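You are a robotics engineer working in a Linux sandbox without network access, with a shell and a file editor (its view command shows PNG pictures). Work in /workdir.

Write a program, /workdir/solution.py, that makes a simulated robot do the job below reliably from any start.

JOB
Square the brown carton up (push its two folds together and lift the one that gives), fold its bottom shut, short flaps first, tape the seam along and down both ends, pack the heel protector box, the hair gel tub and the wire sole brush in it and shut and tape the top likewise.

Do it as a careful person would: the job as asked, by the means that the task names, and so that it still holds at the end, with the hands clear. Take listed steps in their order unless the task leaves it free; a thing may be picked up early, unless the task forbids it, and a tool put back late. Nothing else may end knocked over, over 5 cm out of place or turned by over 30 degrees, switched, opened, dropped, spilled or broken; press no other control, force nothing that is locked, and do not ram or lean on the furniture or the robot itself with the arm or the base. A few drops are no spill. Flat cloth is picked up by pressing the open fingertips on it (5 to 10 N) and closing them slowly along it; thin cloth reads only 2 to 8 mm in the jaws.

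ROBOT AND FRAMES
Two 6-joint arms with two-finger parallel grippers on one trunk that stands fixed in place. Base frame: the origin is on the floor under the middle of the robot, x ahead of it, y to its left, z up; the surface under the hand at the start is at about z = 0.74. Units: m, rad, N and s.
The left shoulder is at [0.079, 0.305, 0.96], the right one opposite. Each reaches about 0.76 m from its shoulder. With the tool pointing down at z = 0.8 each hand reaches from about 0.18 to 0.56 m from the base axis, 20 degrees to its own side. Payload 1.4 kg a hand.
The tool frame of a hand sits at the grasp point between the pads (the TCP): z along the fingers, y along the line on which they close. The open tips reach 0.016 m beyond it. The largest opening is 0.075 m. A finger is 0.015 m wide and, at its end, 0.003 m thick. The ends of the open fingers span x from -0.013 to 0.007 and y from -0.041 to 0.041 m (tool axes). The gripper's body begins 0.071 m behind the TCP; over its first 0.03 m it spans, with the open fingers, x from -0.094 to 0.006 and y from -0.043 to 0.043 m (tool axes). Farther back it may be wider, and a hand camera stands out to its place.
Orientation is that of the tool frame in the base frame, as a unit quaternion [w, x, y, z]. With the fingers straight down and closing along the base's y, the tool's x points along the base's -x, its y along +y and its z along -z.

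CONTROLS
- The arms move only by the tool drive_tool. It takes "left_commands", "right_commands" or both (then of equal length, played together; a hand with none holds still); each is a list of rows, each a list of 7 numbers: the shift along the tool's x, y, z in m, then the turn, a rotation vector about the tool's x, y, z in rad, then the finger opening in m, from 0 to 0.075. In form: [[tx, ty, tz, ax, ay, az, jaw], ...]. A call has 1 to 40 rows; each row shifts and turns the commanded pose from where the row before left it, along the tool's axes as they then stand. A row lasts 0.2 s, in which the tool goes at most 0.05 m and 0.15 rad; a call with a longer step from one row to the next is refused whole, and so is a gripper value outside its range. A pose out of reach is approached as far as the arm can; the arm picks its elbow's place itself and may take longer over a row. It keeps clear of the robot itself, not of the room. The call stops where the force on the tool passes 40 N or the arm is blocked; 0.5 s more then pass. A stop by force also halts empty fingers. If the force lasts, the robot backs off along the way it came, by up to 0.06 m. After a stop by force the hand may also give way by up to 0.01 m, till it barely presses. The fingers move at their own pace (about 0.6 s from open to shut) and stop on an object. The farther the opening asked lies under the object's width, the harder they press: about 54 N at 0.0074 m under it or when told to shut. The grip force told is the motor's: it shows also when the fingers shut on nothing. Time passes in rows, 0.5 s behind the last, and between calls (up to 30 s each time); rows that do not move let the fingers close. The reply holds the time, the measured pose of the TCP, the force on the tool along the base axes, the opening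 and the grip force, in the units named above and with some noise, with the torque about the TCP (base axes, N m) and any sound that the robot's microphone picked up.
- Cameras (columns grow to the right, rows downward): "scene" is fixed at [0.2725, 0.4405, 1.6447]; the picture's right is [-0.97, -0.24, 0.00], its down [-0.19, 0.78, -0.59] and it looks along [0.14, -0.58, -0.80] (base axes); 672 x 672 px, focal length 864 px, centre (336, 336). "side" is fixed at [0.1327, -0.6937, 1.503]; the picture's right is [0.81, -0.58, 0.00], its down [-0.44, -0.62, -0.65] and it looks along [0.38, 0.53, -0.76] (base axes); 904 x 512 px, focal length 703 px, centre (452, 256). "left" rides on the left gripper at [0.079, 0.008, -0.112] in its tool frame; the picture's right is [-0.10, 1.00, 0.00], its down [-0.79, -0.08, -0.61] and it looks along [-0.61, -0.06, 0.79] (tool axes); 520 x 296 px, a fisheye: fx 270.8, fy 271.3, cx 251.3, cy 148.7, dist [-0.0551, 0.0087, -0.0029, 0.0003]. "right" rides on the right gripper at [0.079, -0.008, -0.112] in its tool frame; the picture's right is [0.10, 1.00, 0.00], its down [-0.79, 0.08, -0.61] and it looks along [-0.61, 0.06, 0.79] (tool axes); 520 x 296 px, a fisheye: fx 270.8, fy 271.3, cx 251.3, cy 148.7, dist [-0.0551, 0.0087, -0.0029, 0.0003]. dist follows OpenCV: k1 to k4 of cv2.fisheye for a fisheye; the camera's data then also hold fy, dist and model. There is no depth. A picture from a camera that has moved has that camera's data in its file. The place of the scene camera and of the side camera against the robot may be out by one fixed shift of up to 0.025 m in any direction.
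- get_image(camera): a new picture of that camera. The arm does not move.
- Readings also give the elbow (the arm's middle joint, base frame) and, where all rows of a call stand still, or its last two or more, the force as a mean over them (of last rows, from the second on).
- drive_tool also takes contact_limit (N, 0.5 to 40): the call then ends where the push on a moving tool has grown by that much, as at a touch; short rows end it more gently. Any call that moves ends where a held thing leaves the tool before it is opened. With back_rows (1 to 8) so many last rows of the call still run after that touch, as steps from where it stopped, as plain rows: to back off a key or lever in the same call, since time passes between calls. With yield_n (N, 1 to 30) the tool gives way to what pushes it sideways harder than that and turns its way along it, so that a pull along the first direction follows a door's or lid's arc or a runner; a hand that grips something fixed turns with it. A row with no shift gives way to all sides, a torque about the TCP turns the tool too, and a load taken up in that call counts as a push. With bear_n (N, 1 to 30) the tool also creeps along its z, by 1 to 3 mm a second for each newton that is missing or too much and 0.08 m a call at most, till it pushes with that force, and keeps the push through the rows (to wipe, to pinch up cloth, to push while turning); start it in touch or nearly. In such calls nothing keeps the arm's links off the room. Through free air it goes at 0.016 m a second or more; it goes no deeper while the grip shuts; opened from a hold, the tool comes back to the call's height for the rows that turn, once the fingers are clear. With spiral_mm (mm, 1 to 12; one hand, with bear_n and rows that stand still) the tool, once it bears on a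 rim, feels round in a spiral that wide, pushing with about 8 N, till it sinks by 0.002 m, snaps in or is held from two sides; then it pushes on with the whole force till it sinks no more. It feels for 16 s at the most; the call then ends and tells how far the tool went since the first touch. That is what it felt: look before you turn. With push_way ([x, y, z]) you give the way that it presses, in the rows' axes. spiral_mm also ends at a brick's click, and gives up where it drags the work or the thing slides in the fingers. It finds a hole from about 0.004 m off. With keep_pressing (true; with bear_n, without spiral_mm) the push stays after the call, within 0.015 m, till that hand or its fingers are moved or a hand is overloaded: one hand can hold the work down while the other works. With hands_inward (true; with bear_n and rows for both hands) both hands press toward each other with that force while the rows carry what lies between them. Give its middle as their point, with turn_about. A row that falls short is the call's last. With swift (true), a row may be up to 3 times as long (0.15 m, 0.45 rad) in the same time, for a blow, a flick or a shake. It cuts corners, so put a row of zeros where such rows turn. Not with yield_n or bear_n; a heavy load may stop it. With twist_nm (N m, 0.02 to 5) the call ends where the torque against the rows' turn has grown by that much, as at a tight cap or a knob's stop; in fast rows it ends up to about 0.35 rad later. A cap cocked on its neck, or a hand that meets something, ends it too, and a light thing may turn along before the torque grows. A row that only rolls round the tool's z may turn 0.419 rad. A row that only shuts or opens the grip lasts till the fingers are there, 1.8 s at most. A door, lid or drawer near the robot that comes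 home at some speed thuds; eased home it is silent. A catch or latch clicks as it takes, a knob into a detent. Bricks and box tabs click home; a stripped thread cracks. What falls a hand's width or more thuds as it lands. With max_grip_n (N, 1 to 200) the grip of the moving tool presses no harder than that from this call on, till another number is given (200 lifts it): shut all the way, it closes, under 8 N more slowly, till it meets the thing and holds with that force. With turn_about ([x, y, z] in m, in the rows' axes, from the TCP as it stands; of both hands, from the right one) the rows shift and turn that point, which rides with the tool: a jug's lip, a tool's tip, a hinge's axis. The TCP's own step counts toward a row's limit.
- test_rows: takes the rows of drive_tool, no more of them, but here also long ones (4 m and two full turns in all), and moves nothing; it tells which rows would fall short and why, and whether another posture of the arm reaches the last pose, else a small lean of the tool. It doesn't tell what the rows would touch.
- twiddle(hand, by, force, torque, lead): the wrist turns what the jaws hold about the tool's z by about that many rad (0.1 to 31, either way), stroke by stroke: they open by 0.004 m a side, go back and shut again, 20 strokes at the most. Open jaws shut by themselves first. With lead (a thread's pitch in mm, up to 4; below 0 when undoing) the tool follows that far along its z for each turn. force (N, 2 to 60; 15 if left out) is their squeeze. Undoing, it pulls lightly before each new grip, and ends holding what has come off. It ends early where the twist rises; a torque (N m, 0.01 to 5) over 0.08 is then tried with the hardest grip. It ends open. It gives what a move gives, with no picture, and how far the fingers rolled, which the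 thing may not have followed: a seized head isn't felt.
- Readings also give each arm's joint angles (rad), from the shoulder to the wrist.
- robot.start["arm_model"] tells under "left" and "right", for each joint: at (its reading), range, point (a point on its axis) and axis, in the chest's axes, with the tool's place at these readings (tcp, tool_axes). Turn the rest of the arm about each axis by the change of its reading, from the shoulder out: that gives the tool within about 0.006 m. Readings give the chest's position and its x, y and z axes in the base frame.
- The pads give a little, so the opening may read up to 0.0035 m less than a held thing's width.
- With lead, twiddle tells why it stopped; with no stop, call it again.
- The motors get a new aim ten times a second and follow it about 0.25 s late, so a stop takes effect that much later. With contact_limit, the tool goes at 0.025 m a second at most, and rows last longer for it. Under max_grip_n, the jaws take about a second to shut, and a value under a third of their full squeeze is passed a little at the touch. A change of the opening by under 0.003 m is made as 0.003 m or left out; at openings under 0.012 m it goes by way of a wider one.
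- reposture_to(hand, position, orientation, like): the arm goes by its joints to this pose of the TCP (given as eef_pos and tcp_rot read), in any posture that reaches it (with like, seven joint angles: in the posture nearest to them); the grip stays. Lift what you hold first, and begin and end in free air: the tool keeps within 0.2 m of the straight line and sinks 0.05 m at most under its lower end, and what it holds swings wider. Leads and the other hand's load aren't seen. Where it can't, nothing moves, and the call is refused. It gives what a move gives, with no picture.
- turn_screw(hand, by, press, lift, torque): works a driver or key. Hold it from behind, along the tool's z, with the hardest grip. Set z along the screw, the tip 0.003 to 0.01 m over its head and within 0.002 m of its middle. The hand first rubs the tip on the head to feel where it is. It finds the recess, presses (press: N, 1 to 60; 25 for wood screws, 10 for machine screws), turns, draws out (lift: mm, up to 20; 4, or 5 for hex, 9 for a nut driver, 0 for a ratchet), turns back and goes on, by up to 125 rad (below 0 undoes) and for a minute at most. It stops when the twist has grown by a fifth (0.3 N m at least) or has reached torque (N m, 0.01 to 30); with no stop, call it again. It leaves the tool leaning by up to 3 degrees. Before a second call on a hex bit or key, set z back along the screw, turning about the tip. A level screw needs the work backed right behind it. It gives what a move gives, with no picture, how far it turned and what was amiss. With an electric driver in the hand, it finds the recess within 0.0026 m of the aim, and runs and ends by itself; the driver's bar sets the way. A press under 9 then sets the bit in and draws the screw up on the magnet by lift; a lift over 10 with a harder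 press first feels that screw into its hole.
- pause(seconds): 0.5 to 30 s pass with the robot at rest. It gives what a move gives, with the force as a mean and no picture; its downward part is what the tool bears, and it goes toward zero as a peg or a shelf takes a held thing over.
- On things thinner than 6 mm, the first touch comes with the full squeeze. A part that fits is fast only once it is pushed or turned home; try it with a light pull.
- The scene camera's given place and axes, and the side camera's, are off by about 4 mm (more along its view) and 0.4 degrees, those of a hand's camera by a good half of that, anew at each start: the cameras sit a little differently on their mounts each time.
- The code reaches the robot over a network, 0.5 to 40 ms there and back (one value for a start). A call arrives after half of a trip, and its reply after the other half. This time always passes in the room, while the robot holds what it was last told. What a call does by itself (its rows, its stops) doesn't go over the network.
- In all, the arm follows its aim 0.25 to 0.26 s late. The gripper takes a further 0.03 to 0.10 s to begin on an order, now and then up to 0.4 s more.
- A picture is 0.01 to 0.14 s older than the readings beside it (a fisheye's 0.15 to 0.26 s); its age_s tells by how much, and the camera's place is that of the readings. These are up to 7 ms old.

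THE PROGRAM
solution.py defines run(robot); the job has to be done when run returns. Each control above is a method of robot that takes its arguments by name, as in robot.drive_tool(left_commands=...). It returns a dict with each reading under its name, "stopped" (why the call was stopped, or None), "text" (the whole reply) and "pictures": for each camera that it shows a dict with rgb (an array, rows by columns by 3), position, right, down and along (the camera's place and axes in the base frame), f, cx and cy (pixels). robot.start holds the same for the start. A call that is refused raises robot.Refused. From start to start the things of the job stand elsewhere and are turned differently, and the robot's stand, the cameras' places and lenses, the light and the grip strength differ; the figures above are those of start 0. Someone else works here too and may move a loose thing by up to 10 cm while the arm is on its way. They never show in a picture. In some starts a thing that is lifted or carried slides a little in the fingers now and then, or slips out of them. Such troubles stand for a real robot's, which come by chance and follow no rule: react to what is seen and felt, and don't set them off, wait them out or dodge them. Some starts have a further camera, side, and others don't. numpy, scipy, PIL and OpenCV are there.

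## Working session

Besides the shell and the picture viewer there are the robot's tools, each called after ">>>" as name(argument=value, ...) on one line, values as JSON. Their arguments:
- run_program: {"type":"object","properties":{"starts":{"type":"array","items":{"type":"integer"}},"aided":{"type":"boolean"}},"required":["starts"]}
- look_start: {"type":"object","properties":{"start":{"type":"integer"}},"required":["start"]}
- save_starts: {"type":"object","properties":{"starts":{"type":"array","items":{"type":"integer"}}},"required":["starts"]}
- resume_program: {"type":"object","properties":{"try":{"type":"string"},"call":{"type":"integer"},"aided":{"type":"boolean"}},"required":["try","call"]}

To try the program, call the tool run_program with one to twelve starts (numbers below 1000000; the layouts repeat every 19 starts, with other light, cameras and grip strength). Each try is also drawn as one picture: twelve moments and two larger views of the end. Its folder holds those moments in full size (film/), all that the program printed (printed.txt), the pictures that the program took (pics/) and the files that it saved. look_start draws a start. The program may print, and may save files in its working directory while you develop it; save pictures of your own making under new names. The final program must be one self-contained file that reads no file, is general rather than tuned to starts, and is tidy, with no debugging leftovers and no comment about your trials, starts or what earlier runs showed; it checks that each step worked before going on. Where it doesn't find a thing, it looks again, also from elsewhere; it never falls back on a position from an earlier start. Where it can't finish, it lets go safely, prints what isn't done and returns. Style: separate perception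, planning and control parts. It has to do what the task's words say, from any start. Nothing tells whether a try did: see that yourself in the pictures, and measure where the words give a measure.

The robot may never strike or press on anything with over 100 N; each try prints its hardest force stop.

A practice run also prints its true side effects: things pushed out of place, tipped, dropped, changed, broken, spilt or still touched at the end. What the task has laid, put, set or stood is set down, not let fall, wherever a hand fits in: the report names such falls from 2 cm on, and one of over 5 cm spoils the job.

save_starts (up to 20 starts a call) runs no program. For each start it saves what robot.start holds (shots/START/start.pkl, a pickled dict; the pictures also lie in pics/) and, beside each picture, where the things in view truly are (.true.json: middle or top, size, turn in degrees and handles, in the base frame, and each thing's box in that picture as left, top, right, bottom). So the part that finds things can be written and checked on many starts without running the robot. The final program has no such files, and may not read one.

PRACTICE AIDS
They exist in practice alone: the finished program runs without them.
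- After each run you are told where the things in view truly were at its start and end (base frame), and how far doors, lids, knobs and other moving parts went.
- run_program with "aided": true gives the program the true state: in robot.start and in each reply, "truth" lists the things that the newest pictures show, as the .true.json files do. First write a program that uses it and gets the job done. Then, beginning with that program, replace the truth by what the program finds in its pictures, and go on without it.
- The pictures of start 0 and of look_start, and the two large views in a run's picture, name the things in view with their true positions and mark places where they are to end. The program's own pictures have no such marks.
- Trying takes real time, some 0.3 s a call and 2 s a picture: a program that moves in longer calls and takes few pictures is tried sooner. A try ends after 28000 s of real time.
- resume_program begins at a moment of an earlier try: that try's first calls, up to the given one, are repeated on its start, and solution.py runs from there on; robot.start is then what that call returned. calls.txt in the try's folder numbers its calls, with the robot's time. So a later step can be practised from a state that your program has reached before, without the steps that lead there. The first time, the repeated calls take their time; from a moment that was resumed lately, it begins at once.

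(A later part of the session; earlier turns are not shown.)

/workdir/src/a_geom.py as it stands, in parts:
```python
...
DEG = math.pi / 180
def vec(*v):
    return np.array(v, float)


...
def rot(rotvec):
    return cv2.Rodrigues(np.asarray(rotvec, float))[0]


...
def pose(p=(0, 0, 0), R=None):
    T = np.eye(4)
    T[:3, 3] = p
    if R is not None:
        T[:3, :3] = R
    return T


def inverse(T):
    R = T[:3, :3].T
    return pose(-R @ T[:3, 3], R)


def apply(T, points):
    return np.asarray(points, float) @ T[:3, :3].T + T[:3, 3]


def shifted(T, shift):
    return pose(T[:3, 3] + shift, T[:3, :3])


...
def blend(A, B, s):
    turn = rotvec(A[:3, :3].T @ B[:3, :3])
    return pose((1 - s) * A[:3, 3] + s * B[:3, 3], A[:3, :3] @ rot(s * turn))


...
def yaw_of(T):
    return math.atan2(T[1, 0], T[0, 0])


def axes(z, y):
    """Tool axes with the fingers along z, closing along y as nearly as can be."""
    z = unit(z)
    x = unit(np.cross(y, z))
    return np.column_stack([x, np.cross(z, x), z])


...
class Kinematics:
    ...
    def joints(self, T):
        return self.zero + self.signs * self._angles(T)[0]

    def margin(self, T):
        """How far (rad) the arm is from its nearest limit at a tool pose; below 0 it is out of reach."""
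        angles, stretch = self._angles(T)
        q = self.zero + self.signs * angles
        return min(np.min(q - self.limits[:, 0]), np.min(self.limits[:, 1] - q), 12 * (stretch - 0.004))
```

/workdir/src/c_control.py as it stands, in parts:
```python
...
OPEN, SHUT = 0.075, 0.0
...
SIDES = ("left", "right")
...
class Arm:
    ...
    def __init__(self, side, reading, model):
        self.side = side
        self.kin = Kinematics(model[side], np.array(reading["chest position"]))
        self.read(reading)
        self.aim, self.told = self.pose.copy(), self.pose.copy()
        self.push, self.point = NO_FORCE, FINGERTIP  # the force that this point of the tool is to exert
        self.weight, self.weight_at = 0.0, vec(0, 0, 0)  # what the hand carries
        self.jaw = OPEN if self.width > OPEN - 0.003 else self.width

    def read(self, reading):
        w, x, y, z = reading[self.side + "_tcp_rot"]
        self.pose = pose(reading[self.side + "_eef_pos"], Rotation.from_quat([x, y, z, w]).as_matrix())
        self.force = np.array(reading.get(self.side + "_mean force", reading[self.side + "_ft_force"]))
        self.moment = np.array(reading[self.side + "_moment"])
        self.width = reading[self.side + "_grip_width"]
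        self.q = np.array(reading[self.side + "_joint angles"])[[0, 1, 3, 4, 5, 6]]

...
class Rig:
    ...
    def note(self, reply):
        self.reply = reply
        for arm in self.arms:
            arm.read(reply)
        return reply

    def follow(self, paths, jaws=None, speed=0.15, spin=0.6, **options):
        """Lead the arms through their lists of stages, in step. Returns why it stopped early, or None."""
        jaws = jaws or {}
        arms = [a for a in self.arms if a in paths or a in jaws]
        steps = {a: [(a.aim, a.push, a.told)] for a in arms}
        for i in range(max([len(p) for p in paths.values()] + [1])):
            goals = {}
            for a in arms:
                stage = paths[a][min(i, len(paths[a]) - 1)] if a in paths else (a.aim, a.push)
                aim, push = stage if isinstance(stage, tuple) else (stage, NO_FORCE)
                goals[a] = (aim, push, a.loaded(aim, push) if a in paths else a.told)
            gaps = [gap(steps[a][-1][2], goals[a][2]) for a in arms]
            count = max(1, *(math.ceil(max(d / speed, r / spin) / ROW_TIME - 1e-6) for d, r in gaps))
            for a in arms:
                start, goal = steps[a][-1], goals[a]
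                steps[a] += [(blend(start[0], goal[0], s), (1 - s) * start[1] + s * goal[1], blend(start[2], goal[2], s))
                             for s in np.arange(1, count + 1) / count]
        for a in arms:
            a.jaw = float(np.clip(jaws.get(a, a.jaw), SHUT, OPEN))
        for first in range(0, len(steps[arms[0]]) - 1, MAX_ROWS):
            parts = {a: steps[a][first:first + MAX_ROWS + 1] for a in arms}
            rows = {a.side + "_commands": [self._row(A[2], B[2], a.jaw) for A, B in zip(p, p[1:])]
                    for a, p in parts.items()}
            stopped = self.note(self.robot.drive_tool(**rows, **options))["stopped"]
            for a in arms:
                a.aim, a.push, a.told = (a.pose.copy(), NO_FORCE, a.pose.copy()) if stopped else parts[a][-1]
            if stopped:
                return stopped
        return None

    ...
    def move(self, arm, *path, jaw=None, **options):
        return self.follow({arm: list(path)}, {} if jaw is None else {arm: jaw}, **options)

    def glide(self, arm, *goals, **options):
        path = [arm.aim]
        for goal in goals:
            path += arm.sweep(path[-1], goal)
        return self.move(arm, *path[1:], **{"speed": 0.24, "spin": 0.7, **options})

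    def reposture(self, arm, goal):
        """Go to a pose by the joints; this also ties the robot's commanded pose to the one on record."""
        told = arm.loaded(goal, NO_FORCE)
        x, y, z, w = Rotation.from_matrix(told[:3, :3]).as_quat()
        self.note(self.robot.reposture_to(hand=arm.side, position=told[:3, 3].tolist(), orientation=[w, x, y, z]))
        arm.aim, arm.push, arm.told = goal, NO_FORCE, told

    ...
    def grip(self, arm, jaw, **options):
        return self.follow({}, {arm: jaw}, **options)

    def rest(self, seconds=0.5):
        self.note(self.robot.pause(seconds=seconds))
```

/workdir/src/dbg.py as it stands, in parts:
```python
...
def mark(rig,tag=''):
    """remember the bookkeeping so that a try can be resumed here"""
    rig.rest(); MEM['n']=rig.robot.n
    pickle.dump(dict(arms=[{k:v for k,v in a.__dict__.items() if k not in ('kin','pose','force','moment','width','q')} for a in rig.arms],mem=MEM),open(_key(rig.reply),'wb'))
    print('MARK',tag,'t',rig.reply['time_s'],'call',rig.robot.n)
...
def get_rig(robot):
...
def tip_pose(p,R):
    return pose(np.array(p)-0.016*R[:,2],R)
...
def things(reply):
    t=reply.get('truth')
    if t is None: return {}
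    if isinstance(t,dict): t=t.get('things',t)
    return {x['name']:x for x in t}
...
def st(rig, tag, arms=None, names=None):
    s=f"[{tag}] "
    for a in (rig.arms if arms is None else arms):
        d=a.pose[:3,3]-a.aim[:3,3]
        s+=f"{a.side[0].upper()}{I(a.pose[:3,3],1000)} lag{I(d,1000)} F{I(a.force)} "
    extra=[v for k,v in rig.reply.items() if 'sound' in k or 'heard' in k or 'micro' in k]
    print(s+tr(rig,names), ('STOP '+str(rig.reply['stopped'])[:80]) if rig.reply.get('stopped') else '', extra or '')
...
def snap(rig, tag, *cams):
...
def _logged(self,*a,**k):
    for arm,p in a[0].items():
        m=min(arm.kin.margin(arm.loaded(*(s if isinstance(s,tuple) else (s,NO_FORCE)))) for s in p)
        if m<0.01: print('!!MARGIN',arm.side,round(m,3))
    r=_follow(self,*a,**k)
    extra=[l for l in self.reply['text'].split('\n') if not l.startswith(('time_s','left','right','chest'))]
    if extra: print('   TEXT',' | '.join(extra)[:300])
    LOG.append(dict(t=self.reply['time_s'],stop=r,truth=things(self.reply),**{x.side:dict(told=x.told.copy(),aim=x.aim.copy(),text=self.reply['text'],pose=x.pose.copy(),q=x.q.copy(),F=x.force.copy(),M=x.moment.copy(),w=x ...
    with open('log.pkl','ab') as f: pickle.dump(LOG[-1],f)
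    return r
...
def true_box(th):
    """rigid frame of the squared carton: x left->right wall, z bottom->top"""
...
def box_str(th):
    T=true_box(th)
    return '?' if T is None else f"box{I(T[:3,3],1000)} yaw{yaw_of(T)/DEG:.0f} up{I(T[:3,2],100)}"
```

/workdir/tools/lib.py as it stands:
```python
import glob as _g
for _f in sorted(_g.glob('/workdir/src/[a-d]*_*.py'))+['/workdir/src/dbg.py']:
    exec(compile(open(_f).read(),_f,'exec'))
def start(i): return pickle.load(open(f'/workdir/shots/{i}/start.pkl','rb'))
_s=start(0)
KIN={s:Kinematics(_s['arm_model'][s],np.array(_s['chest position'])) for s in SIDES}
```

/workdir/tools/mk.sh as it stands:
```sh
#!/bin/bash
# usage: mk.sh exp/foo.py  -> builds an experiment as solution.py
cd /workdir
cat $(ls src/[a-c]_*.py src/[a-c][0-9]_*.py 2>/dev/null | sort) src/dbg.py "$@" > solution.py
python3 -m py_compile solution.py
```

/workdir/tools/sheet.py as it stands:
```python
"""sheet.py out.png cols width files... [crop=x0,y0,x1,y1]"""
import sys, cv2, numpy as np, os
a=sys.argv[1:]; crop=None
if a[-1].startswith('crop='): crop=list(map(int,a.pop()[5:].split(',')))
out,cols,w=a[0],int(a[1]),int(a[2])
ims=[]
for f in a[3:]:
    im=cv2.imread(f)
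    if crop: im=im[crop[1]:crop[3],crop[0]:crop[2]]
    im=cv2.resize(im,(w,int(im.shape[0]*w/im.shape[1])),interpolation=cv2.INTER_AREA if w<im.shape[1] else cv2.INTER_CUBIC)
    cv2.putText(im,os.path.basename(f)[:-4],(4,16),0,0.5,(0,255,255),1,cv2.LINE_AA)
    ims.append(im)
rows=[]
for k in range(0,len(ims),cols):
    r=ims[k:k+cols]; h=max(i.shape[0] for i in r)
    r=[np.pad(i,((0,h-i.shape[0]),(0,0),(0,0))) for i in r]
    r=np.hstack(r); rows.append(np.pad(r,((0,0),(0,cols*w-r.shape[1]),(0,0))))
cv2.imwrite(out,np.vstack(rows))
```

View /workdir/tmp/a.png

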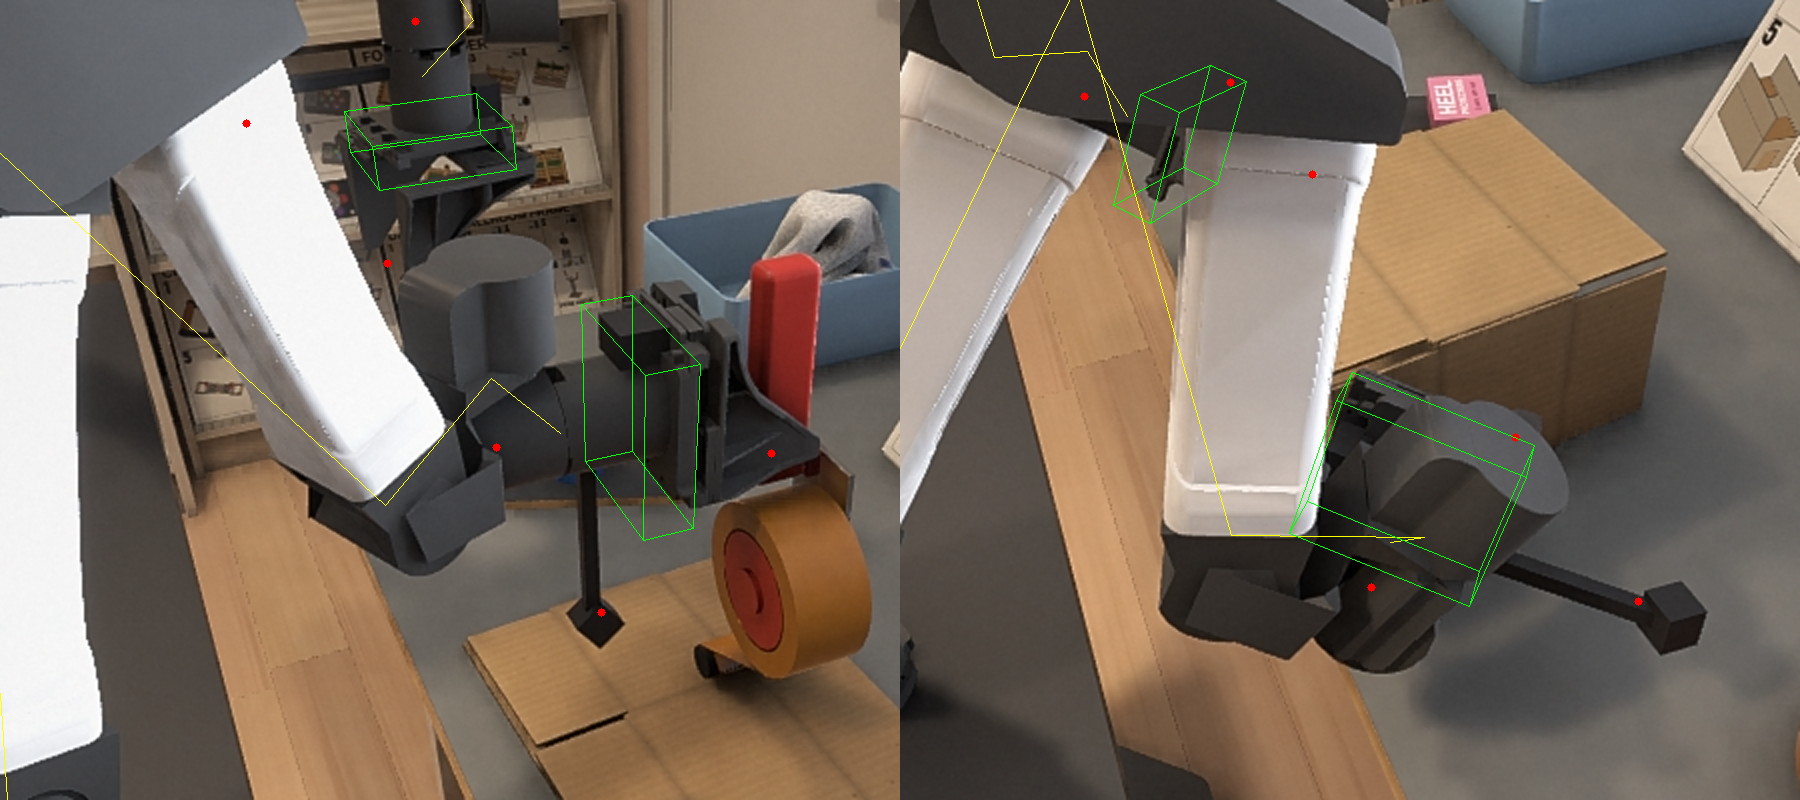

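```bash
cd /workdir && cat > src/b8_space.py <<'EOF'


# =============================================================================
# Planning: the room that the arms need
# =============================================================================

class Block:
    """A box that the arms keep clear of."""

    def __init__(self, frame, size):
        self.frame, self.half = frame, np.asarray(size, float) / 2

    def distance(self, points):
        d = np.abs((points - self.frame[:3, 3]) @ self.frame[:3, :3]) - self.half
        return np.linalg.norm(np.maximum(d, 0), axis=-1) + np.minimum(d.max(-1), 0)


class Body:
    """The links and the hand of one arm as balls: rows of x, y, z and radius."""

    UPRIGHT = vec(0, 0, math.pi / 2, 0, math.pi / 2, 0)
    # Link, and the ball's place ahead of and above the shoulder in the upright posture.
    LINKS = [(0, 0, 0, 0.05), (1, 0, 0.09, 0.04), (1, 0, 0.18, 0.04), (1, 0, 0.264, 0.052), (2, 0.05, 0.315, 0.048),
             (2, 0.11, 0.324, 0.036), (2, 0.155, 0.324, 0.036), (2, 0.2, 0.324, 0.036), (2, 0.245, 0.324, 0.046),
             (3, 0.315, 0.372, 0.038), (4, 0.319, 0.324, 0.038)]
    PALM = ([(-0.044, 0, -0.128, 0.033), (0.08, 0, -0.114, 0.018), (0.045, 0, -0.12, 0.008), (0.015, 0, -0.125, 0.008)]
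            + [(x, y, -0.084, 0.019) for x in (-0.077, -0.044, -0.011) for y in (-0.026, 0, 0.026)])
    FINGER = np.array([(-0.003, 0.002, 0.011, 0.005), (-0.004, 0.003, 0.0, 0.007), (-0.008, 0.005, -0.015, 0.009),
                       (-0.009, 0.007, -0.033, 0.011), (-0.026, 0.007, -0.036, 0.011), (-0.012, 0.009, -0.056, 0.013),
                       (-0.04, 0.009, -0.056, 0.013), (-0.068, 0.009, -0.06, 0.013)])
    TIPS = 4  # the last balls: the ends of the two fingers

    def __init__(self, kin):
        self.kin = kin
        back = [inverse(T) for T in kin.frames(self.UPRIGHT)]
        shoulder = apply(inverse(back[0]), kin.points[1])
        self.links = [(i, apply(back[i], shoulder + vec(x, 0, z)), r) for i, x, z, r in self.LINKS]

    def hand(self, jaw):
        fingers = np.stack([(self.FINGER + vec(0, jaw / 2, 0, 0)) * vec(1, s, 1, 1) for s in (1, -1)], 1)
        return np.vstack([self.PALM, fingers[::-1].reshape(-1, 4)])

    def balls(self, T, jaw):
        frames = self.kin.frames(self.kin.joints(T))
        return np.vstack([[(*apply(frames[i], p), r) for i, p, r in self.links], placed(T, self.hand(jaw))])


def placed(T, balls):
    balls = np.asarray(balls, float)
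    return np.column_stack([apply(T, balls[:, :3]), balls[:, 3]])


def room(balls, blocks):
    """The least distance between the balls and the blocks."""
    return min([float((b.distance(balls[:, :3]) - balls[:, 3]).min()) for b in blocks] + [1.0])


def apart(a, b):
    """The least distance between two sets of balls."""
    return float((np.linalg.norm(a[:, None, :3] - b[None, :, :3], axis=-1) - a[:, None, 3] - b[None, :, 3]).min())
EOF
python3 - <<'EOF'
s=open('/workdir/src/c_control.py').read()
s=s.replace('''        self.read(reading)
        self.aim''','''        self.body = Body(self.kin)
        self.read(reading)
        self.aim''')
s=s.replace('''            stopped = self.note(self.robot.drive_tool(**rows, **options))["stopped"]
''','''            reply = self.note(self.robot.drive_tool(**rows, **options))
            stopped = reply["stopped"] or ("out of reach" if "out of reach" in reply["text"] else None)
''')
open('/workdir/src/c_control.py','w').write(s)
s=open('/workdir/src/dbg.py').read()
s=s.replace("if not l.startswith(('time_s','left','right','chest'))]","if not l.startswith(('time_s','left_','right_','chest','left joints allow','right joints allow'))]")
s=s.replace("('kin','pose'","('kin','body','pose'")
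open('/workdir/src/dbg.py','w').write(s)
EOF
echo "BODY={s:Body(KIN[s]) for s in SIDES}" >> tools/lib.py
cat > tmp/t.py <<'EOF'
exec(open('/workdir/tools/lib.py').read())
import itertools,time
def sq(c,yaw,s,alpha,lam,roll,out=0):
    Rm=rot(Z*yaw)@rot(-Y*alpha)@rot(-X*s*lam)@hand(roll*s)
    return tip_pose(c+rot(Z*yaw)@Y*s*(0.106+out),Rm)
t0=time.time()
c=vec(0.413,-0.112,0.809); yaw=4*DEG
table=Block(pose([0.7,0,0.69]),(0.9,2,0.1))
res=[]
for x1,y1,yaw1,a0 in itertools.product((0.42,0.46,0.5),(-0.08,-0.12),(-15,0,15),(55,60,65,70,75)):
    tot=[]
    for side,s in (('left',1),('right',-1)):
        b=max((min(KIN[side].margin(sq(cc,yy,s,a*DEG,lam*DEG,roll*DEG,o)) for cc,yy,a,o in ((c,yaw,a0,0),(c,yaw,a0,-0.02),(c,yaw,a0,0.03),(vec(x1,y1,0.875),yaw1*DEG,a0-45,0),(vec(x1,y1,0.875),yaw1*DEG,a0-90,-0.02),(vec(x1,y1,0.85),yaw1*DEG,a0-90,0.03))),lam,roll) for lam in (40,50,60,70) for roll in (90,-90))
        tot.append(b)
    res.append((round(min(t[0] for t in tot),2),x1,y1,yaw1,a0,[t[1:] for t in tot]))
for r in sorted(res)[::-1][:8]: print(r)
print(time.time()-t0)
EOF
python3 tmp/t.py
```

```text
(np.float64(0.1), 0.42, -0.08, 0, 65, [(40, -90), (50, 90)])
(np.float64(0.03), 0.42, -0.08, 0, 60, [(40, -90), (50, 90)])
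(np.float64(0.03), 0.42, -0.12, 0, 65, [(40, -90), (40, 90)])
(np.float64(0.02), 0.42, -0.12, -15, 60, [(70, 90), (50, 90)])
(np.float64(-0.03), 0.46, -0.08, 0, 65, [(40, 90), (50, 90)])
(np.float64(-0.04), 0.42, -0.08, -15, 65, [(70, 90), (50, 90)])
(np.float64(-0.04), 0.42, -0.12, -15, 65, [(70, 90), (40, 90)])
(np.float64(-0.05), 0.42, -0.08, 0, 55, [(50, -90), (60, 90)])
0.8241188526153564
```

```bash
cd /workdir && cat > exp/t1.py <<'EOF'
def run(robot):
    rig=get_rig(robot); L,R=rig.arms
    snap(rig,'a','scene'); B=true_box(things(rig.reply)); c=B[:3,3]; yaw=yaw_of(B)+90*DEG; print(box_str(things(rig.reply)))
    def sq(c,s,alpha,out=0.0,F=0.0,yaw=yaw):
        lam=45*DEG if s>0 else 50*DEG
        Rm=rot(Z*yaw)@rot(-Y*alpha)@rot(-X*s*lam)@hand(-90*DEG)
        n=rot(Z*yaw)@Y*s
        return (tip_pose(c+n*(0.106+out),Rm),-n*F)
    both=lambda *st_: {L:[sq(a[0],1,*a[1:]) for a in st_],R:[sq(a[0],-1,*a[1:]) for a in st_]}
    a0=62*DEG
    for a,s in ((L,1),(R,-1)): rig.reposture(a,shifted(a.pose,Z*0.08)); rig.grip(a,OPEN)
    for a,s in ((L,1),(R,-1)): rig.glide(a,sq(c+Z*0.1,s,a0,0.04)[0])
    rig.follow(both((c,a0,0.03),(c,a0,0.0),(c,a0,0.0,4)),speed=0.08); st(rig,'squeeze'); snap(rig,'sq','scene','side')
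    c1=vec(0.42,-0.085,0.875)
    rig.follow(both((c+Z*0.03,a0,0,4))); st(rig,'lift')
    rig.follow(both(*[(c+Z*0.03+(c1-c-Z*0.03)*min(1,k/4),a0-k*9.5*DEG,0,4) for k in range(1,10)])); st(rig,'turned')
    c2=c1-Z*0.023; a1=a0-85*DEG
    rig.follow(both((c2,a1,0,4)),speed=0.05); st(rig,'down')
    rig.follow(both((c2,a1,0,0),(c2,a1,0.03),(c2+Z*0.05,0,0.07)),speed=0.08); st(rig,'free')
    mark(rig); snap(rig,'up','scene','side')
EOF
tools/mk.sh exp/t1.py
```

```text
(no output)
```

>>> resume_program(try="011_start15", call=76, aided=true)

```text
start 15: the program ran to its end; ended at 122 s after 17 calls; force stops 0; side effects: none; picture: runs/016_start15/film.png
truly, at the start (base frame, m): brown carton middle [0.442, -0.12, 0.742], turned -86.0 degrees; heel protector box middle [0.568, 0.175, 0.764], turned 72.0 degrees; brown carton inside top [0.4, -0.123, 0.808], turned -86.0 degrees; hair gel tub middle [0.475, 0.141, 0.766], turned 69.0 degrees; wire sole brush middle [0.416, 0.207, 0.761], turned 66.0 degrees; brown carton left bottom flap middle [0.362, -0.09, 0.748], turned to 0.0 degrees (shut 90.0, open 0.0); brown carton front bottom flap middle [0.361, -0.125, 0.742], turned to 0.0 degrees (shut 90.0, open 0.0); brown carton left wall middle [0.44, -0.085, 0.748], turned to 2.0 degrees (shut 90.0, open 0.0); goods board middle [0.492, 0.177, 0.744], turned 69.0 degrees; brown carton back bottom flap middle [0.369, -0.255, 0.75], turned to 0.0 degrees (shut 90.0, open 0.0); brown carton right bottom flap middle [0.375, -0.29, 0.744], turned to -0.0 degrees (shut 90.0, open 0.0); brown carton back wall middle [0.45, -0.25, 0.75], turned to 178.0 degrees (shut 90.0, open 0.0); brown carton left top flap middle [0.517, -0.08, 0.748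], turned to 0.0 degrees (shut 90.0, open 0.0); brown carton front top flap middle [0.523, -0.115, 0.742], turned to 0.0 degrees (shut 90.0, open 0.0); brown carton right wall middle [0.452, -0.285, 0.744], turned to 2.0 degrees (shut 90.0, open 0.0); brown carton back top flap middle [0.531, -0.245, 0.75], turned to 0.0 degrees (shut 90.0, open 0.0)
truly, at the end (base frame, m): brown carton middle [0.409, -0.091, 0.742], turned -85.0 degrees; heel protector box middle [0.568, 0.175, 0.764], turned 72.0 degrees; hair gel tub middle [0.479, 0.206, 0.774], turned 96.0 degrees; wire sole brush middle [0.416, 0.207, 0.761], turned 66.0 degrees; brown carton right wall middle [0.418, -0.209, 0.806], turned to 75.5 degrees (shut 90.0, open 0.0); brown carton right top flap middle [0.495, -0.203, 0.806], turned to 0.0 degrees (shut 90.0, open 0.0); brown carton left wall middle [0.402, -0.006, 0.807], turned to 75.5 degrees (shut 90.0, open 0.0); brown carton right bottom flap middle [0.341, -0.215, 0.806], turned to 0.1 degrees (shut 90.0, open 0.0); brown carton back wall middle [0.411, -0.124, 0.871], turned to 104.5 degrees (shut 90.0, open 0.0); brown carton left top flap middle [0.479, 0.0, 0.807], turned to 0.0 degrees (shut 90.0, open 0.0); brown carton back top flap middle [0.492, -0.117, 0.871], turned to 0.3 degrees (shut 90.0, open 0.0); brown carton left bottom flap middle [0.325, -0.013, 0.807], turned to 1.4 degrees (shut 90.0, open 0.0); brown carton back bottom flap middle [0.33, -0.13, 0.871], turned to 0.0 degrees (shut 90.0, open 0.0); goods board middle [0.492, 0.177, 0.744], turned 69.0 degrees; brown carton front top flap middle [0.49, -0.085, 0.742], turned to 1.2 degrees (shut 90.0, open 0.0); brown carton front bottom flap middle [0.328, -0.098,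 0.742], turned to 0.4 degrees (shut 90.0, open 0.0)
truly, parts that move: brown carton left bottom flap turns from 90 (shut) to 0 (open) degrees: 0 at the start, 0 to 4 on the way, 1.4 at the end; brown carton front bottom flap turns from 90 (shut) to 0 (open) degrees: 0 at the start, 0 to 0.4 on the way, 0.4 at the end; brown carton left wall turns from 90 (shut) to 0 (open) degrees: 2 at the start, 2 to 90.4 on the way, 75.5 at the end; brown carton back bottom flap turns from 90 (shut) to 0 (open) degrees: 0 at the start, 0 to 0 on the way, 0 at the end; brown carton right bottom flap turns from 90 (shut) to 0 (open) degrees: -0 at the start, -0 to 0.1 on the way, 0.1 at the end; brown carton back wall turns from 90 (shut) to 0 (open) degrees: 178 at the start, 89.6 to 178 on the way, 104.5 at the end; brown carton left top flap turns from 90 (shut) to 0 (open) degrees: 0 at the start, 0 to 0 on the way, 0 at the end; brown carton front top flap turns from 90 (shut) to 0 (open) degrees: 0 at the start, 0 to 4.3 on the way, 1.2 at the end
resume at [95.7     0.3899  0.2022  0.8685  0.4542 -0.2614  0.9372] nearest 0.14864568611298476
box(413 -112 808) yaw-85 up(100 8 0)
[squeeze] L(390 -2 816) lag(-4 -6 2) F(-2 4 2) R(414 -231 816) lag(0 -1 3) F(2 -6 2) box(411 -113 809) yaw-85 up(100 9 -0)|W 89 89|b 4 0 0 0|t 0 0 0 0  
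[lift] L(390 -1 840) lag(-4 -5 -4) F(1 3 -2) R(413 -229 842) lag(-0 1 -2) F(2 -6 -1) box(411 -111 825) yaw-84 up(99 11 -10)|W 86 86|b 4 0 0 0|t 0 0 0 0  
[turned] L(419 14 905) lag(4 -18 19) F(-6 1 2) R(435 -195 901) lag(2 8 16) F(-8 2 4) box(409 -91 809) yaw-86 up(100 8 -0)|W 90 90|b 1 0 0 0|t 0 0 1 0  
[down] L(428 14 902) lag(13 -18 39) F(3 4 9) R(443 -194 896) lag(10 8 35) F(-4 -2 10) box(414 -91 812) yaw-86 up(99 8 -7)|W 90 90|b 1 0 0 0|t 0 0 4 0  
!!MARGIN right 0.01
[free] L(405 100 913) lag(-0 -2 -0) F(6 -1 1) R(436 -271 910) lag(1 2 -2) F(2 -1 -4) box(410 -107 807) yaw-85 up(100 8 0)|W 76 76|b 1 0 0 0|t 0 0 1 0  
MARK  t 121.5 call 15
```

```bash
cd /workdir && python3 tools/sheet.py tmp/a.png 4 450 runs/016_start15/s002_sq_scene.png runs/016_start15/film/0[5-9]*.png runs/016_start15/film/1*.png
```

```text
(no output)
```

View /workdir/tmp/a.png

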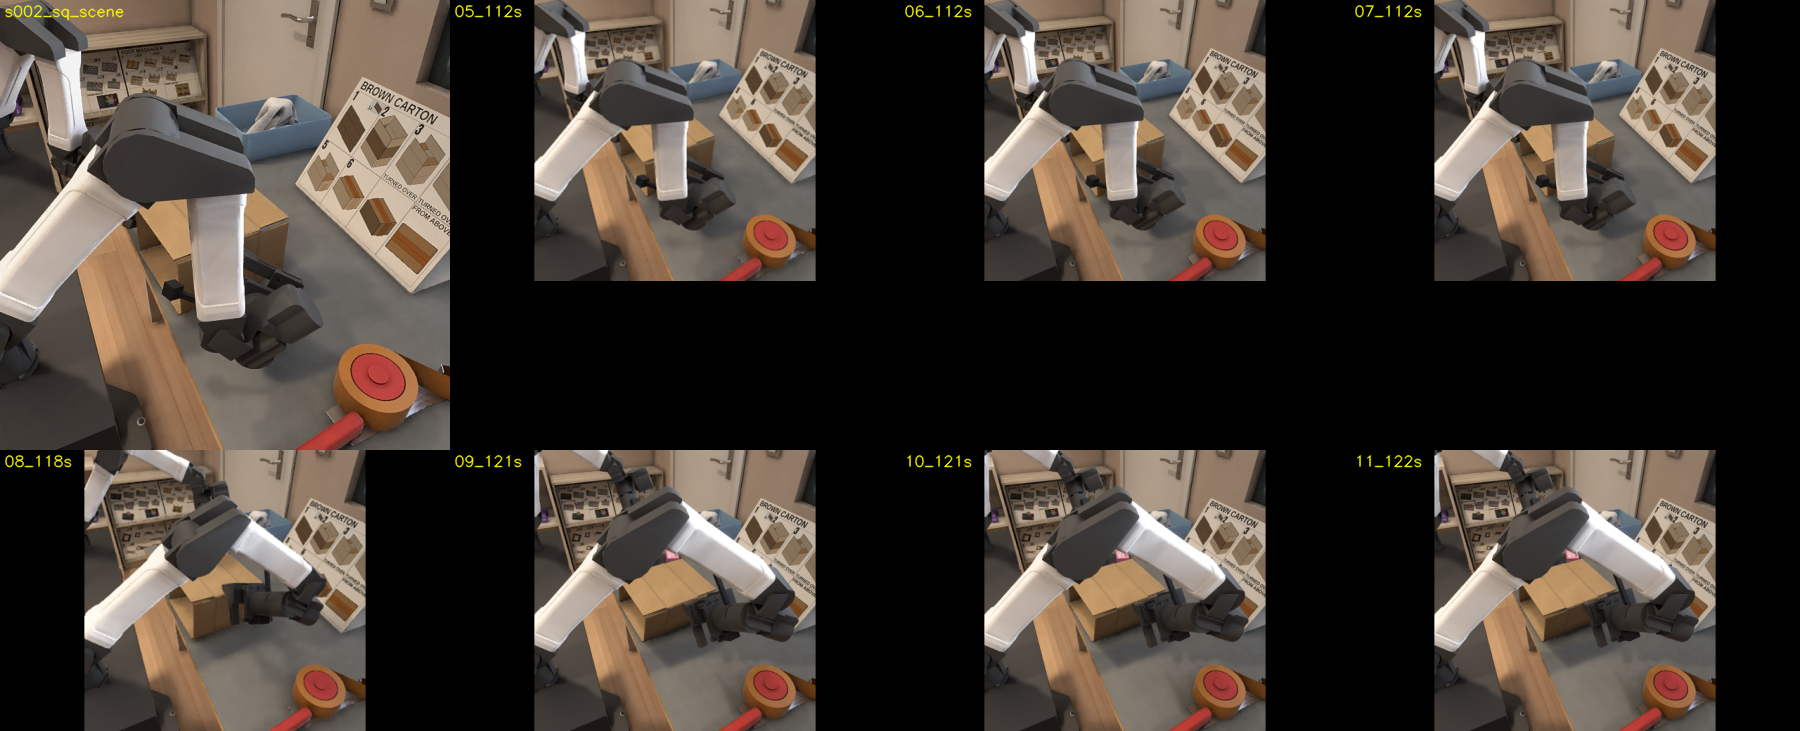

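```bash
cd /workdir && cat > tmp/t.py <<'EOF'
exec(open('/workdir/tools/lib.py').read())
k=KIN['right']
print('pitch range in arm plane; r = distance from j1 axis')
for z in (0.77,0.81,0.87,0.93,0.97,1.03,1.1):
    print(z,end=': ')
    for r in (0.2,0.25,0.3,0.35,0.4,0.45,0.5,0.55,0.6):
        ok=[a for a in range(-60,130,2) if k.margin(pose([0.06+r,-0.3,z],hand(0,a*DEG)))>0.05]
        print(f"r{r}:{ok[0]},{ok[-1]}" if ok else '-',end='  ')
    print()
EOF
python3 tmp/t.py
```

```text
pitch range in arm plane; r = distance from j1 axis
0.77: r0.2:-58,30  r0.25:-48,42  r0.3:-38,58  r0.35:-28,62  r0.4:-18,68  r0.45:-6,72  r0.5:6,78  r0.55:18,84  r0.6:28,90  
0.81: r0.2:-54,36  r0.25:-44,46  r0.3:-34,58  r0.35:-26,68  r0.4:-16,72  r0.45:-6,76  r0.5:6,82  r0.55:18,86  r0.6:30,94  
0.87: r0.2:-44,50  r0.25:-34,56  r0.3:-26,64  r0.35:-18,78  r0.4:-10,80  r0.45:-2,84  r0.5:10,88  r0.55:22,92  r0.6:34,98  
0.93: r0.2:-28,66  r0.25:-22,68  r0.3:-16,74  r0.35:-10,86  r0.4:-2,88  r0.45:4,90  r0.5:16,94  r0.55:26,98  r0.6:38,102  
0.97: r0.2:-16,70  r0.25:-12,78  r0.3:-8,82  r0.35:-2,92  r0.4:4,94  r0.45:10,96  r0.5:20,98  r0.55:32,102  r0.6:42,106  
1.03: r0.2:4,78  r0.25:4,94  r0.3:4,94  r0.35:8,104  r0.4:12,104  r0.45:18,104  r0.5:28,106  r0.55:38,108  r0.6:48,112  
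1.1: r0.2:24,92  r0.25:20,110  r0.3:20,112  r0.35:22,116  r0.4:26,114  r0.45:30,114  r0.5:40,114  r0.55:48,118  r0.6:58,120  
```

```bash
cd /workdir && cat > src/b1_things.py <<'EOF'


class Carton:
    """The squared carton: x along it, z toward the end that is being worked on, origin in its middle."""

    HALF_LENGTH, HALF_WIDTH, CARD, FLAP = 0.1, 0.065, 0.0036, 0.066
    SHORT_HINGE, LONG_HINGE = 0.044, 0.048

    def __init__(self, frame):
        self.frame = frame

    def flap(self, out, angle=0.0, end=1):
        """A flap's frame: origin on its hinge, y out of its outer face, z toward its free edge."""
        short = abs(out[0]) > 0.5
        hinge = out * (self.HALF_LENGTH if short else self.HALF_WIDTH) + Z * end * (self.SHORT_HINGE if short else self.LONG_HINGE)
        R = np.column_stack([np.cross(out, Z * end), out, Z * end])
        return self.frame @ pose(hinge, R @ rot(X * angle))
EOF
cat > tmp/t.py <<'EOF'
exec(open('/workdir/tools/lib.py').read())
import itertools,time
t0=time.time()
yaw=4*DEG
lying=pose([0.413,-0.112,0.809],rot(Z*yaw)@np.column_stack([Y,-Z,-X]))
print(np.linalg.det(lying[:3,:3]))
def grasp(C,psi,beta,along,flip,out=0):
    F=Carton(C).flap(-Y,-beta)
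    z=rot(Y*psi)@-Z
    return F@pose(vec(along,0.0018,0.044)-z*out,axes(z,Y*flip))
res=[]
for side in SIDES:
  for psi,beta,flip,x1,y1,yaw1 in itertools.product(range(-60,61,15),(0,10),(1,-1),(0.42,0.48),(-0.15,),(0,20)):
    up=pose([x1,y1,0.854],rot(Z*yaw1*DEG)@np.column_stack([Y,-X,Z]))
    Ts=[grasp(lying,psi*DEG,beta*DEG,0,flip,o) for o in (0.05,0)]+[grasp(shifted(blend(lying,up,s),Z*0.03*math.sin(s*math.pi)),psi*DEG,beta*DEG,0,flip) for s in (0.25,0.5,0.75,1)]+[grasp(up,psi*DEG,beta*DEG,0,flip,0.04)]
    res.append((round(min(KIN[side].margin(T) for T in Ts),2),side,psi,beta,flip,x1,y1,yaw1))
for s in SIDES:
  for r in [r for r in sorted(res)[::-1] if r[1]==s][:6]: print(r)
EOF
python3 tmp/t.py
```

```text
0.9999999999999999
(np.float64(0.0), 'left', -45, 10, 1, 0.42, -0.15, 20)
(np.float64(-0.08), 'left', -60, 10, 1, 0.48, -0.15, 20)
(np.float64(-0.08), 'left', -60, 10, 1, 0.42, -0.15, 20)
(np.float64(-0.08), 'left', -60, 10, 1, 0.42, -0.15, 0)
(np.float64(-0.2), 'left', -45, 0, 1, 0.42, -0.15, 20)
(np.float64(-0.28), 'left', -30, 0, -1, 0.42, -0.15, 0)
(np.float64(-0.27), 'right', 60, 10, 1, 0.42, -0.15, 0)
(np.float64(-0.36), 'right', 60, 10, 1, 0.48, -0.15, 0)
(np.float64(-0.38), 'right', -15, 0, -1, 0.42, -0.15, 20)
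(np.float64(-0.4), 'right', -15, 0, -1, 0.42, -0.15, 0)
(np.float64(-0.42), 'right', 15, 10, -1, 0.42, -0.15, 0)
(np.float64(-0.42), 'right', -30, 0, 1, 0.42, -0.15, 20)
```

```bash
cd /workdir && cat > exp/t2.py <<'EOF'
def run(robot):
    rig=get_rig(robot); L,R=rig.arms
    snap(rig,'a','scene'); B=true_box(things(rig.reply)); yaw=yaw_of(B)+90*DEG
    lying=pose(B[:3,3],rot(Z*yaw)@np.column_stack([Y,-Z,-X]))
    def grasp(C,beta,out=0,psi=-45*DEG):
        F=Carton(C).flap(-Y,-beta*DEG)
        z=rot(Y*psi)@-Z
        return F@pose(vec(0,0.0018,0.044)-z*out,axes(z,Y))
    for a in (L,R): rig.reposture(a,shifted(a.pose,Z*0.08))
    rig.grip(L,0.05); rig.glide(R,pose([0.36,-0.42,0.97],hand(0,20*DEG)))
    g=grasp(lying,12); print(L.kin.margin(g),L.kin.margin(grasp(lying,12,0.06)))
    rig.glide(L,grasp(lying,12,0.06)); rig.move(L,g,speed=0.08); rig.grip(L,SHUT); st(rig,'pinch',[L]); print(L.width)
    snap(rig,'pinch','scene','left'); mark(rig)
    up=pose([0.42,-0.13,0.854],rot(Z*15*DEG)@np.column_stack([Y,-X,Z]))
    for s in (0.2,0.4,0.6,0.8,1.0):
        T=grasp(shifted(blend(lying,up,s),Z*0.03*min(1,s*3)),12-s*32)
        rig.move(L,T); st(rig,f's{s}',[L])
    rig.rest(); print(L.force)
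    snap(rig,'hang','scene')
    rig.move(L,grasp(up,-20),speed=0.05); st(rig,'down',[L])
    rig.grip(L,0.05); rig.move(L,grasp(up,-20,0.06)); st(rig,'free',[L])
    mark(rig); snap(rig,'up','scene')
EOF
tools/mk.sh exp/t2.py
```

```text
(no output)
```

>>> resume_program(try="011_start15", call=76, aided=true)

```text
start 15: the program ran to its end; ended at 121 s after 23 calls; force stops 0; side effects: none; picture: runs/017_start15/film.png
truly, at the start (base frame, m): brown carton middle [0.442, -0.12, 0.742], turned -86.0 degrees; heel protector box middle [0.568, 0.175, 0.764], turned 72.0 degrees; brown carton inside top [0.4, -0.123, 0.808], turned -86.0 degrees; hair gel tub middle [0.475, 0.141, 0.766], turned 69.0 degrees; wire sole brush middle [0.416, 0.207, 0.761], turned 66.0 degrees; brown carton left bottom flap middle [0.362, -0.09, 0.748], turned to 0.0 degrees (shut 90.0, open 0.0); brown carton front bottom flap middle [0.361, -0.125, 0.742], turned to 0.0 degrees (shut 90.0, open 0.0); brown carton left wall middle [0.44, -0.085, 0.748], turned to 2.0 degrees (shut 90.0, open 0.0); goods board middle [0.492, 0.177, 0.744], turned 69.0 degrees; brown carton back bottom flap middle [0.369, -0.255, 0.75], turned to 0.0 degrees (shut 90.0, open 0.0); brown carton right bottom flap middle [0.375, -0.29, 0.744], turned to -0.0 degrees (shut 90.0, open 0.0); brown carton back wall middle [0.45, -0.25, 0.75], turned to 178.0 degrees (shut 90.0, open 0.0); brown carton left top flap middle [0.517, -0.08, 0.748], turned to 0.0 degrees (shut 90.0, open 0.0); brown carton front top flap middle [0.523, -0.115, 0.742], turned to 0.0 degrees (shut 90.0, open 0.0); brown carton right wall middle [0.452, -0.285, 0.744], turned to 2.0 degrees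 (shut 90.0, open 0.0); brown carton back top flap middle [0.531, -0.245, 0.75], turned to 0.0 degrees (shut 90.0, open 0.0)
truly, at the end (base frame, m): brown carton middle [0.436, -0.162, 0.742], turned -74.0 degrees; heel protector box middle [0.568, 0.175, 0.764], turned 72.0 degrees; hair gel tub middle [0.479, 0.206, 0.774], turned 96.0 degrees; wire sole brush middle [0.416, 0.207, 0.761], turned 66.0 degrees; brown carton back wall middle [0.45, -0.207, 0.866], turned to 111.6 degrees (shut 90.0, open 0.0); brown carton left wall middle [0.415, -0.087, 0.805], turned to 68.4 degrees (shut 90.0, open 0.0); brown carton back top flap middle [0.528, -0.184, 0.866], turned to 0.0 degrees (shut 90.0, open 0.0); brown carton left top flap middle [0.489, -0.065, 0.805], turned to 0.0 degrees (shut 90.0, open 0.0); brown carton left bottom flap middle [0.34, -0.109, 0.805], turned to 0.6 degrees (shut 90.0, open 0.0); brown carton back bottom flap middle [0.372, -0.23, 0.866], turned to 0.0 degrees (shut 90.0, open 0.0); brown carton right bottom flap middle [0.397, -0.304, 0.803], turned to 0.1 degrees (shut 90.0, open 0.0); brown carton right wall middle [0.472, -0.282, 0.803], turned to 68.4 degrees (shut 90.0, open 0.0); brown carton front top flap middle [0.515, -0.139, 0.742], turned to 0.1 degrees (shut 90.0, open 0.0); red tape gun middle [0.48, -0.496, 0.769], turned 6.0 degrees; brown carton front bottom flap middle [0.358, -0.184, 0.742], turned to 0.3 degrees (shut 90.0, open 0.0); brown carton right top flap middle [0.546, -0.26, 0.803], turned to 0.0 degrees (shut 90.0, open 0.0)
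truly, parts that move: brown carton left bottom flap turns from 90 (shut) to 0 (open) degrees: 0 at the start, 0 to 0.6 on the way, 0.6 at the end; brown carton front bottom flap turns from 90 (shut) to 0 (open) degrees: 0 at the start, 0 to 0.3 on the way, 0.3 at the end; brown carton left wall turns from 90 (shut) to 0 (open) degrees: 2 at the start, 2 to 86.4 on the way, 68.4 at the end; brown carton back bottom flap turns from 90 (shut) to 0 (open) degrees: 0 at the start, 0 to 0 on the way, 0 at the end; brown carton right bottom flap turns from 90 (shut) to 0 (open) degrees: -0 at the start, -0 to 0.1 on the way, 0.1 at the end; brown carton back wall turns from 90 (shut) to 0 (open) degrees: 178 at the start, 93.6 to 178 on the way, 111.6 at the end; brown carton left top flap turns from 90 (shut) to 0 (open) degrees: 0 at the start, 0 to 0 on the way, 0 at the end; brown carton front top flap turns from 90 (shut) to 0 (open) degrees: 0 at the start, 0 to 0.2 on the way, 0.1 at the end
resume at [95.7     0.3899  0.2022  0.8685  0.4542 -0.2614  0.9372] nearest 0.12853524808393996
0.29378342082672093 0.20108405237551086
[pinch] L(321 -120 885) lag(-2 -1 1) F(-1 1 1) box(443 -184 804) yaw-74 up(96 28 -0)|W 68 68|b 1 0 0 0|t 0 0 0 0  
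0.0
MARK  t 110.7 call 11
[s0.2] L(350 -120 930) lag(0 1 -2) F(0 -5 -4) box(443 -184 804) yaw-74 up(96 28 -0)|W 68 68|b 1 0 0 0|t 0 0 0 0  
[s0.4] L(380 -120 960) lag(-0 1 -4) F(2 -2 -2) box(443 -184 804) yaw-74 up(96 28 -0)|W 68 68|b 1 0 0 0|t 0 0 0 0  
[s0.6] L(411 -119 979) lag(-2 0 3) F(-2 2 -0) box(443 -184 804) yaw-74 up(96 28 -0)|W 68 68|b 1 0 0 0|t 0 0 0 0  
[s0.8] L(441 -117 981) lag(-2 1 2) F(-5 6 -3) box(443 -184 804) yaw-74 up(96 28 -0)|W 68 68|b 1 0 0 0|t 0 0 0 0  
[s1.0] L(469 -116 975) lag(-1 1 1) F(-8 8 -3) box(443 -184 804) yaw-74 up(96 28 -0)|W 68 68|b 1 0 0 0|t 0 0 0 0  
[-3.07  3.   -1.04]
[down] L(470 -117 948) lag(0 -0 4) F(-0 -2 2) box(443 -184 804) yaw-74 up(96 28 -0)|W 68 68|b 1 0 0 0|t 0 0 0 0  
[free] L(446 -80 984) lag(1 -1 0) F(2 -2 0) box(443 -184 804) yaw-74 up(96 28 -0)|W 68 68|b 1 0 0 0|t 0 0 0 0  
MARK  t 121.0 call 22
```

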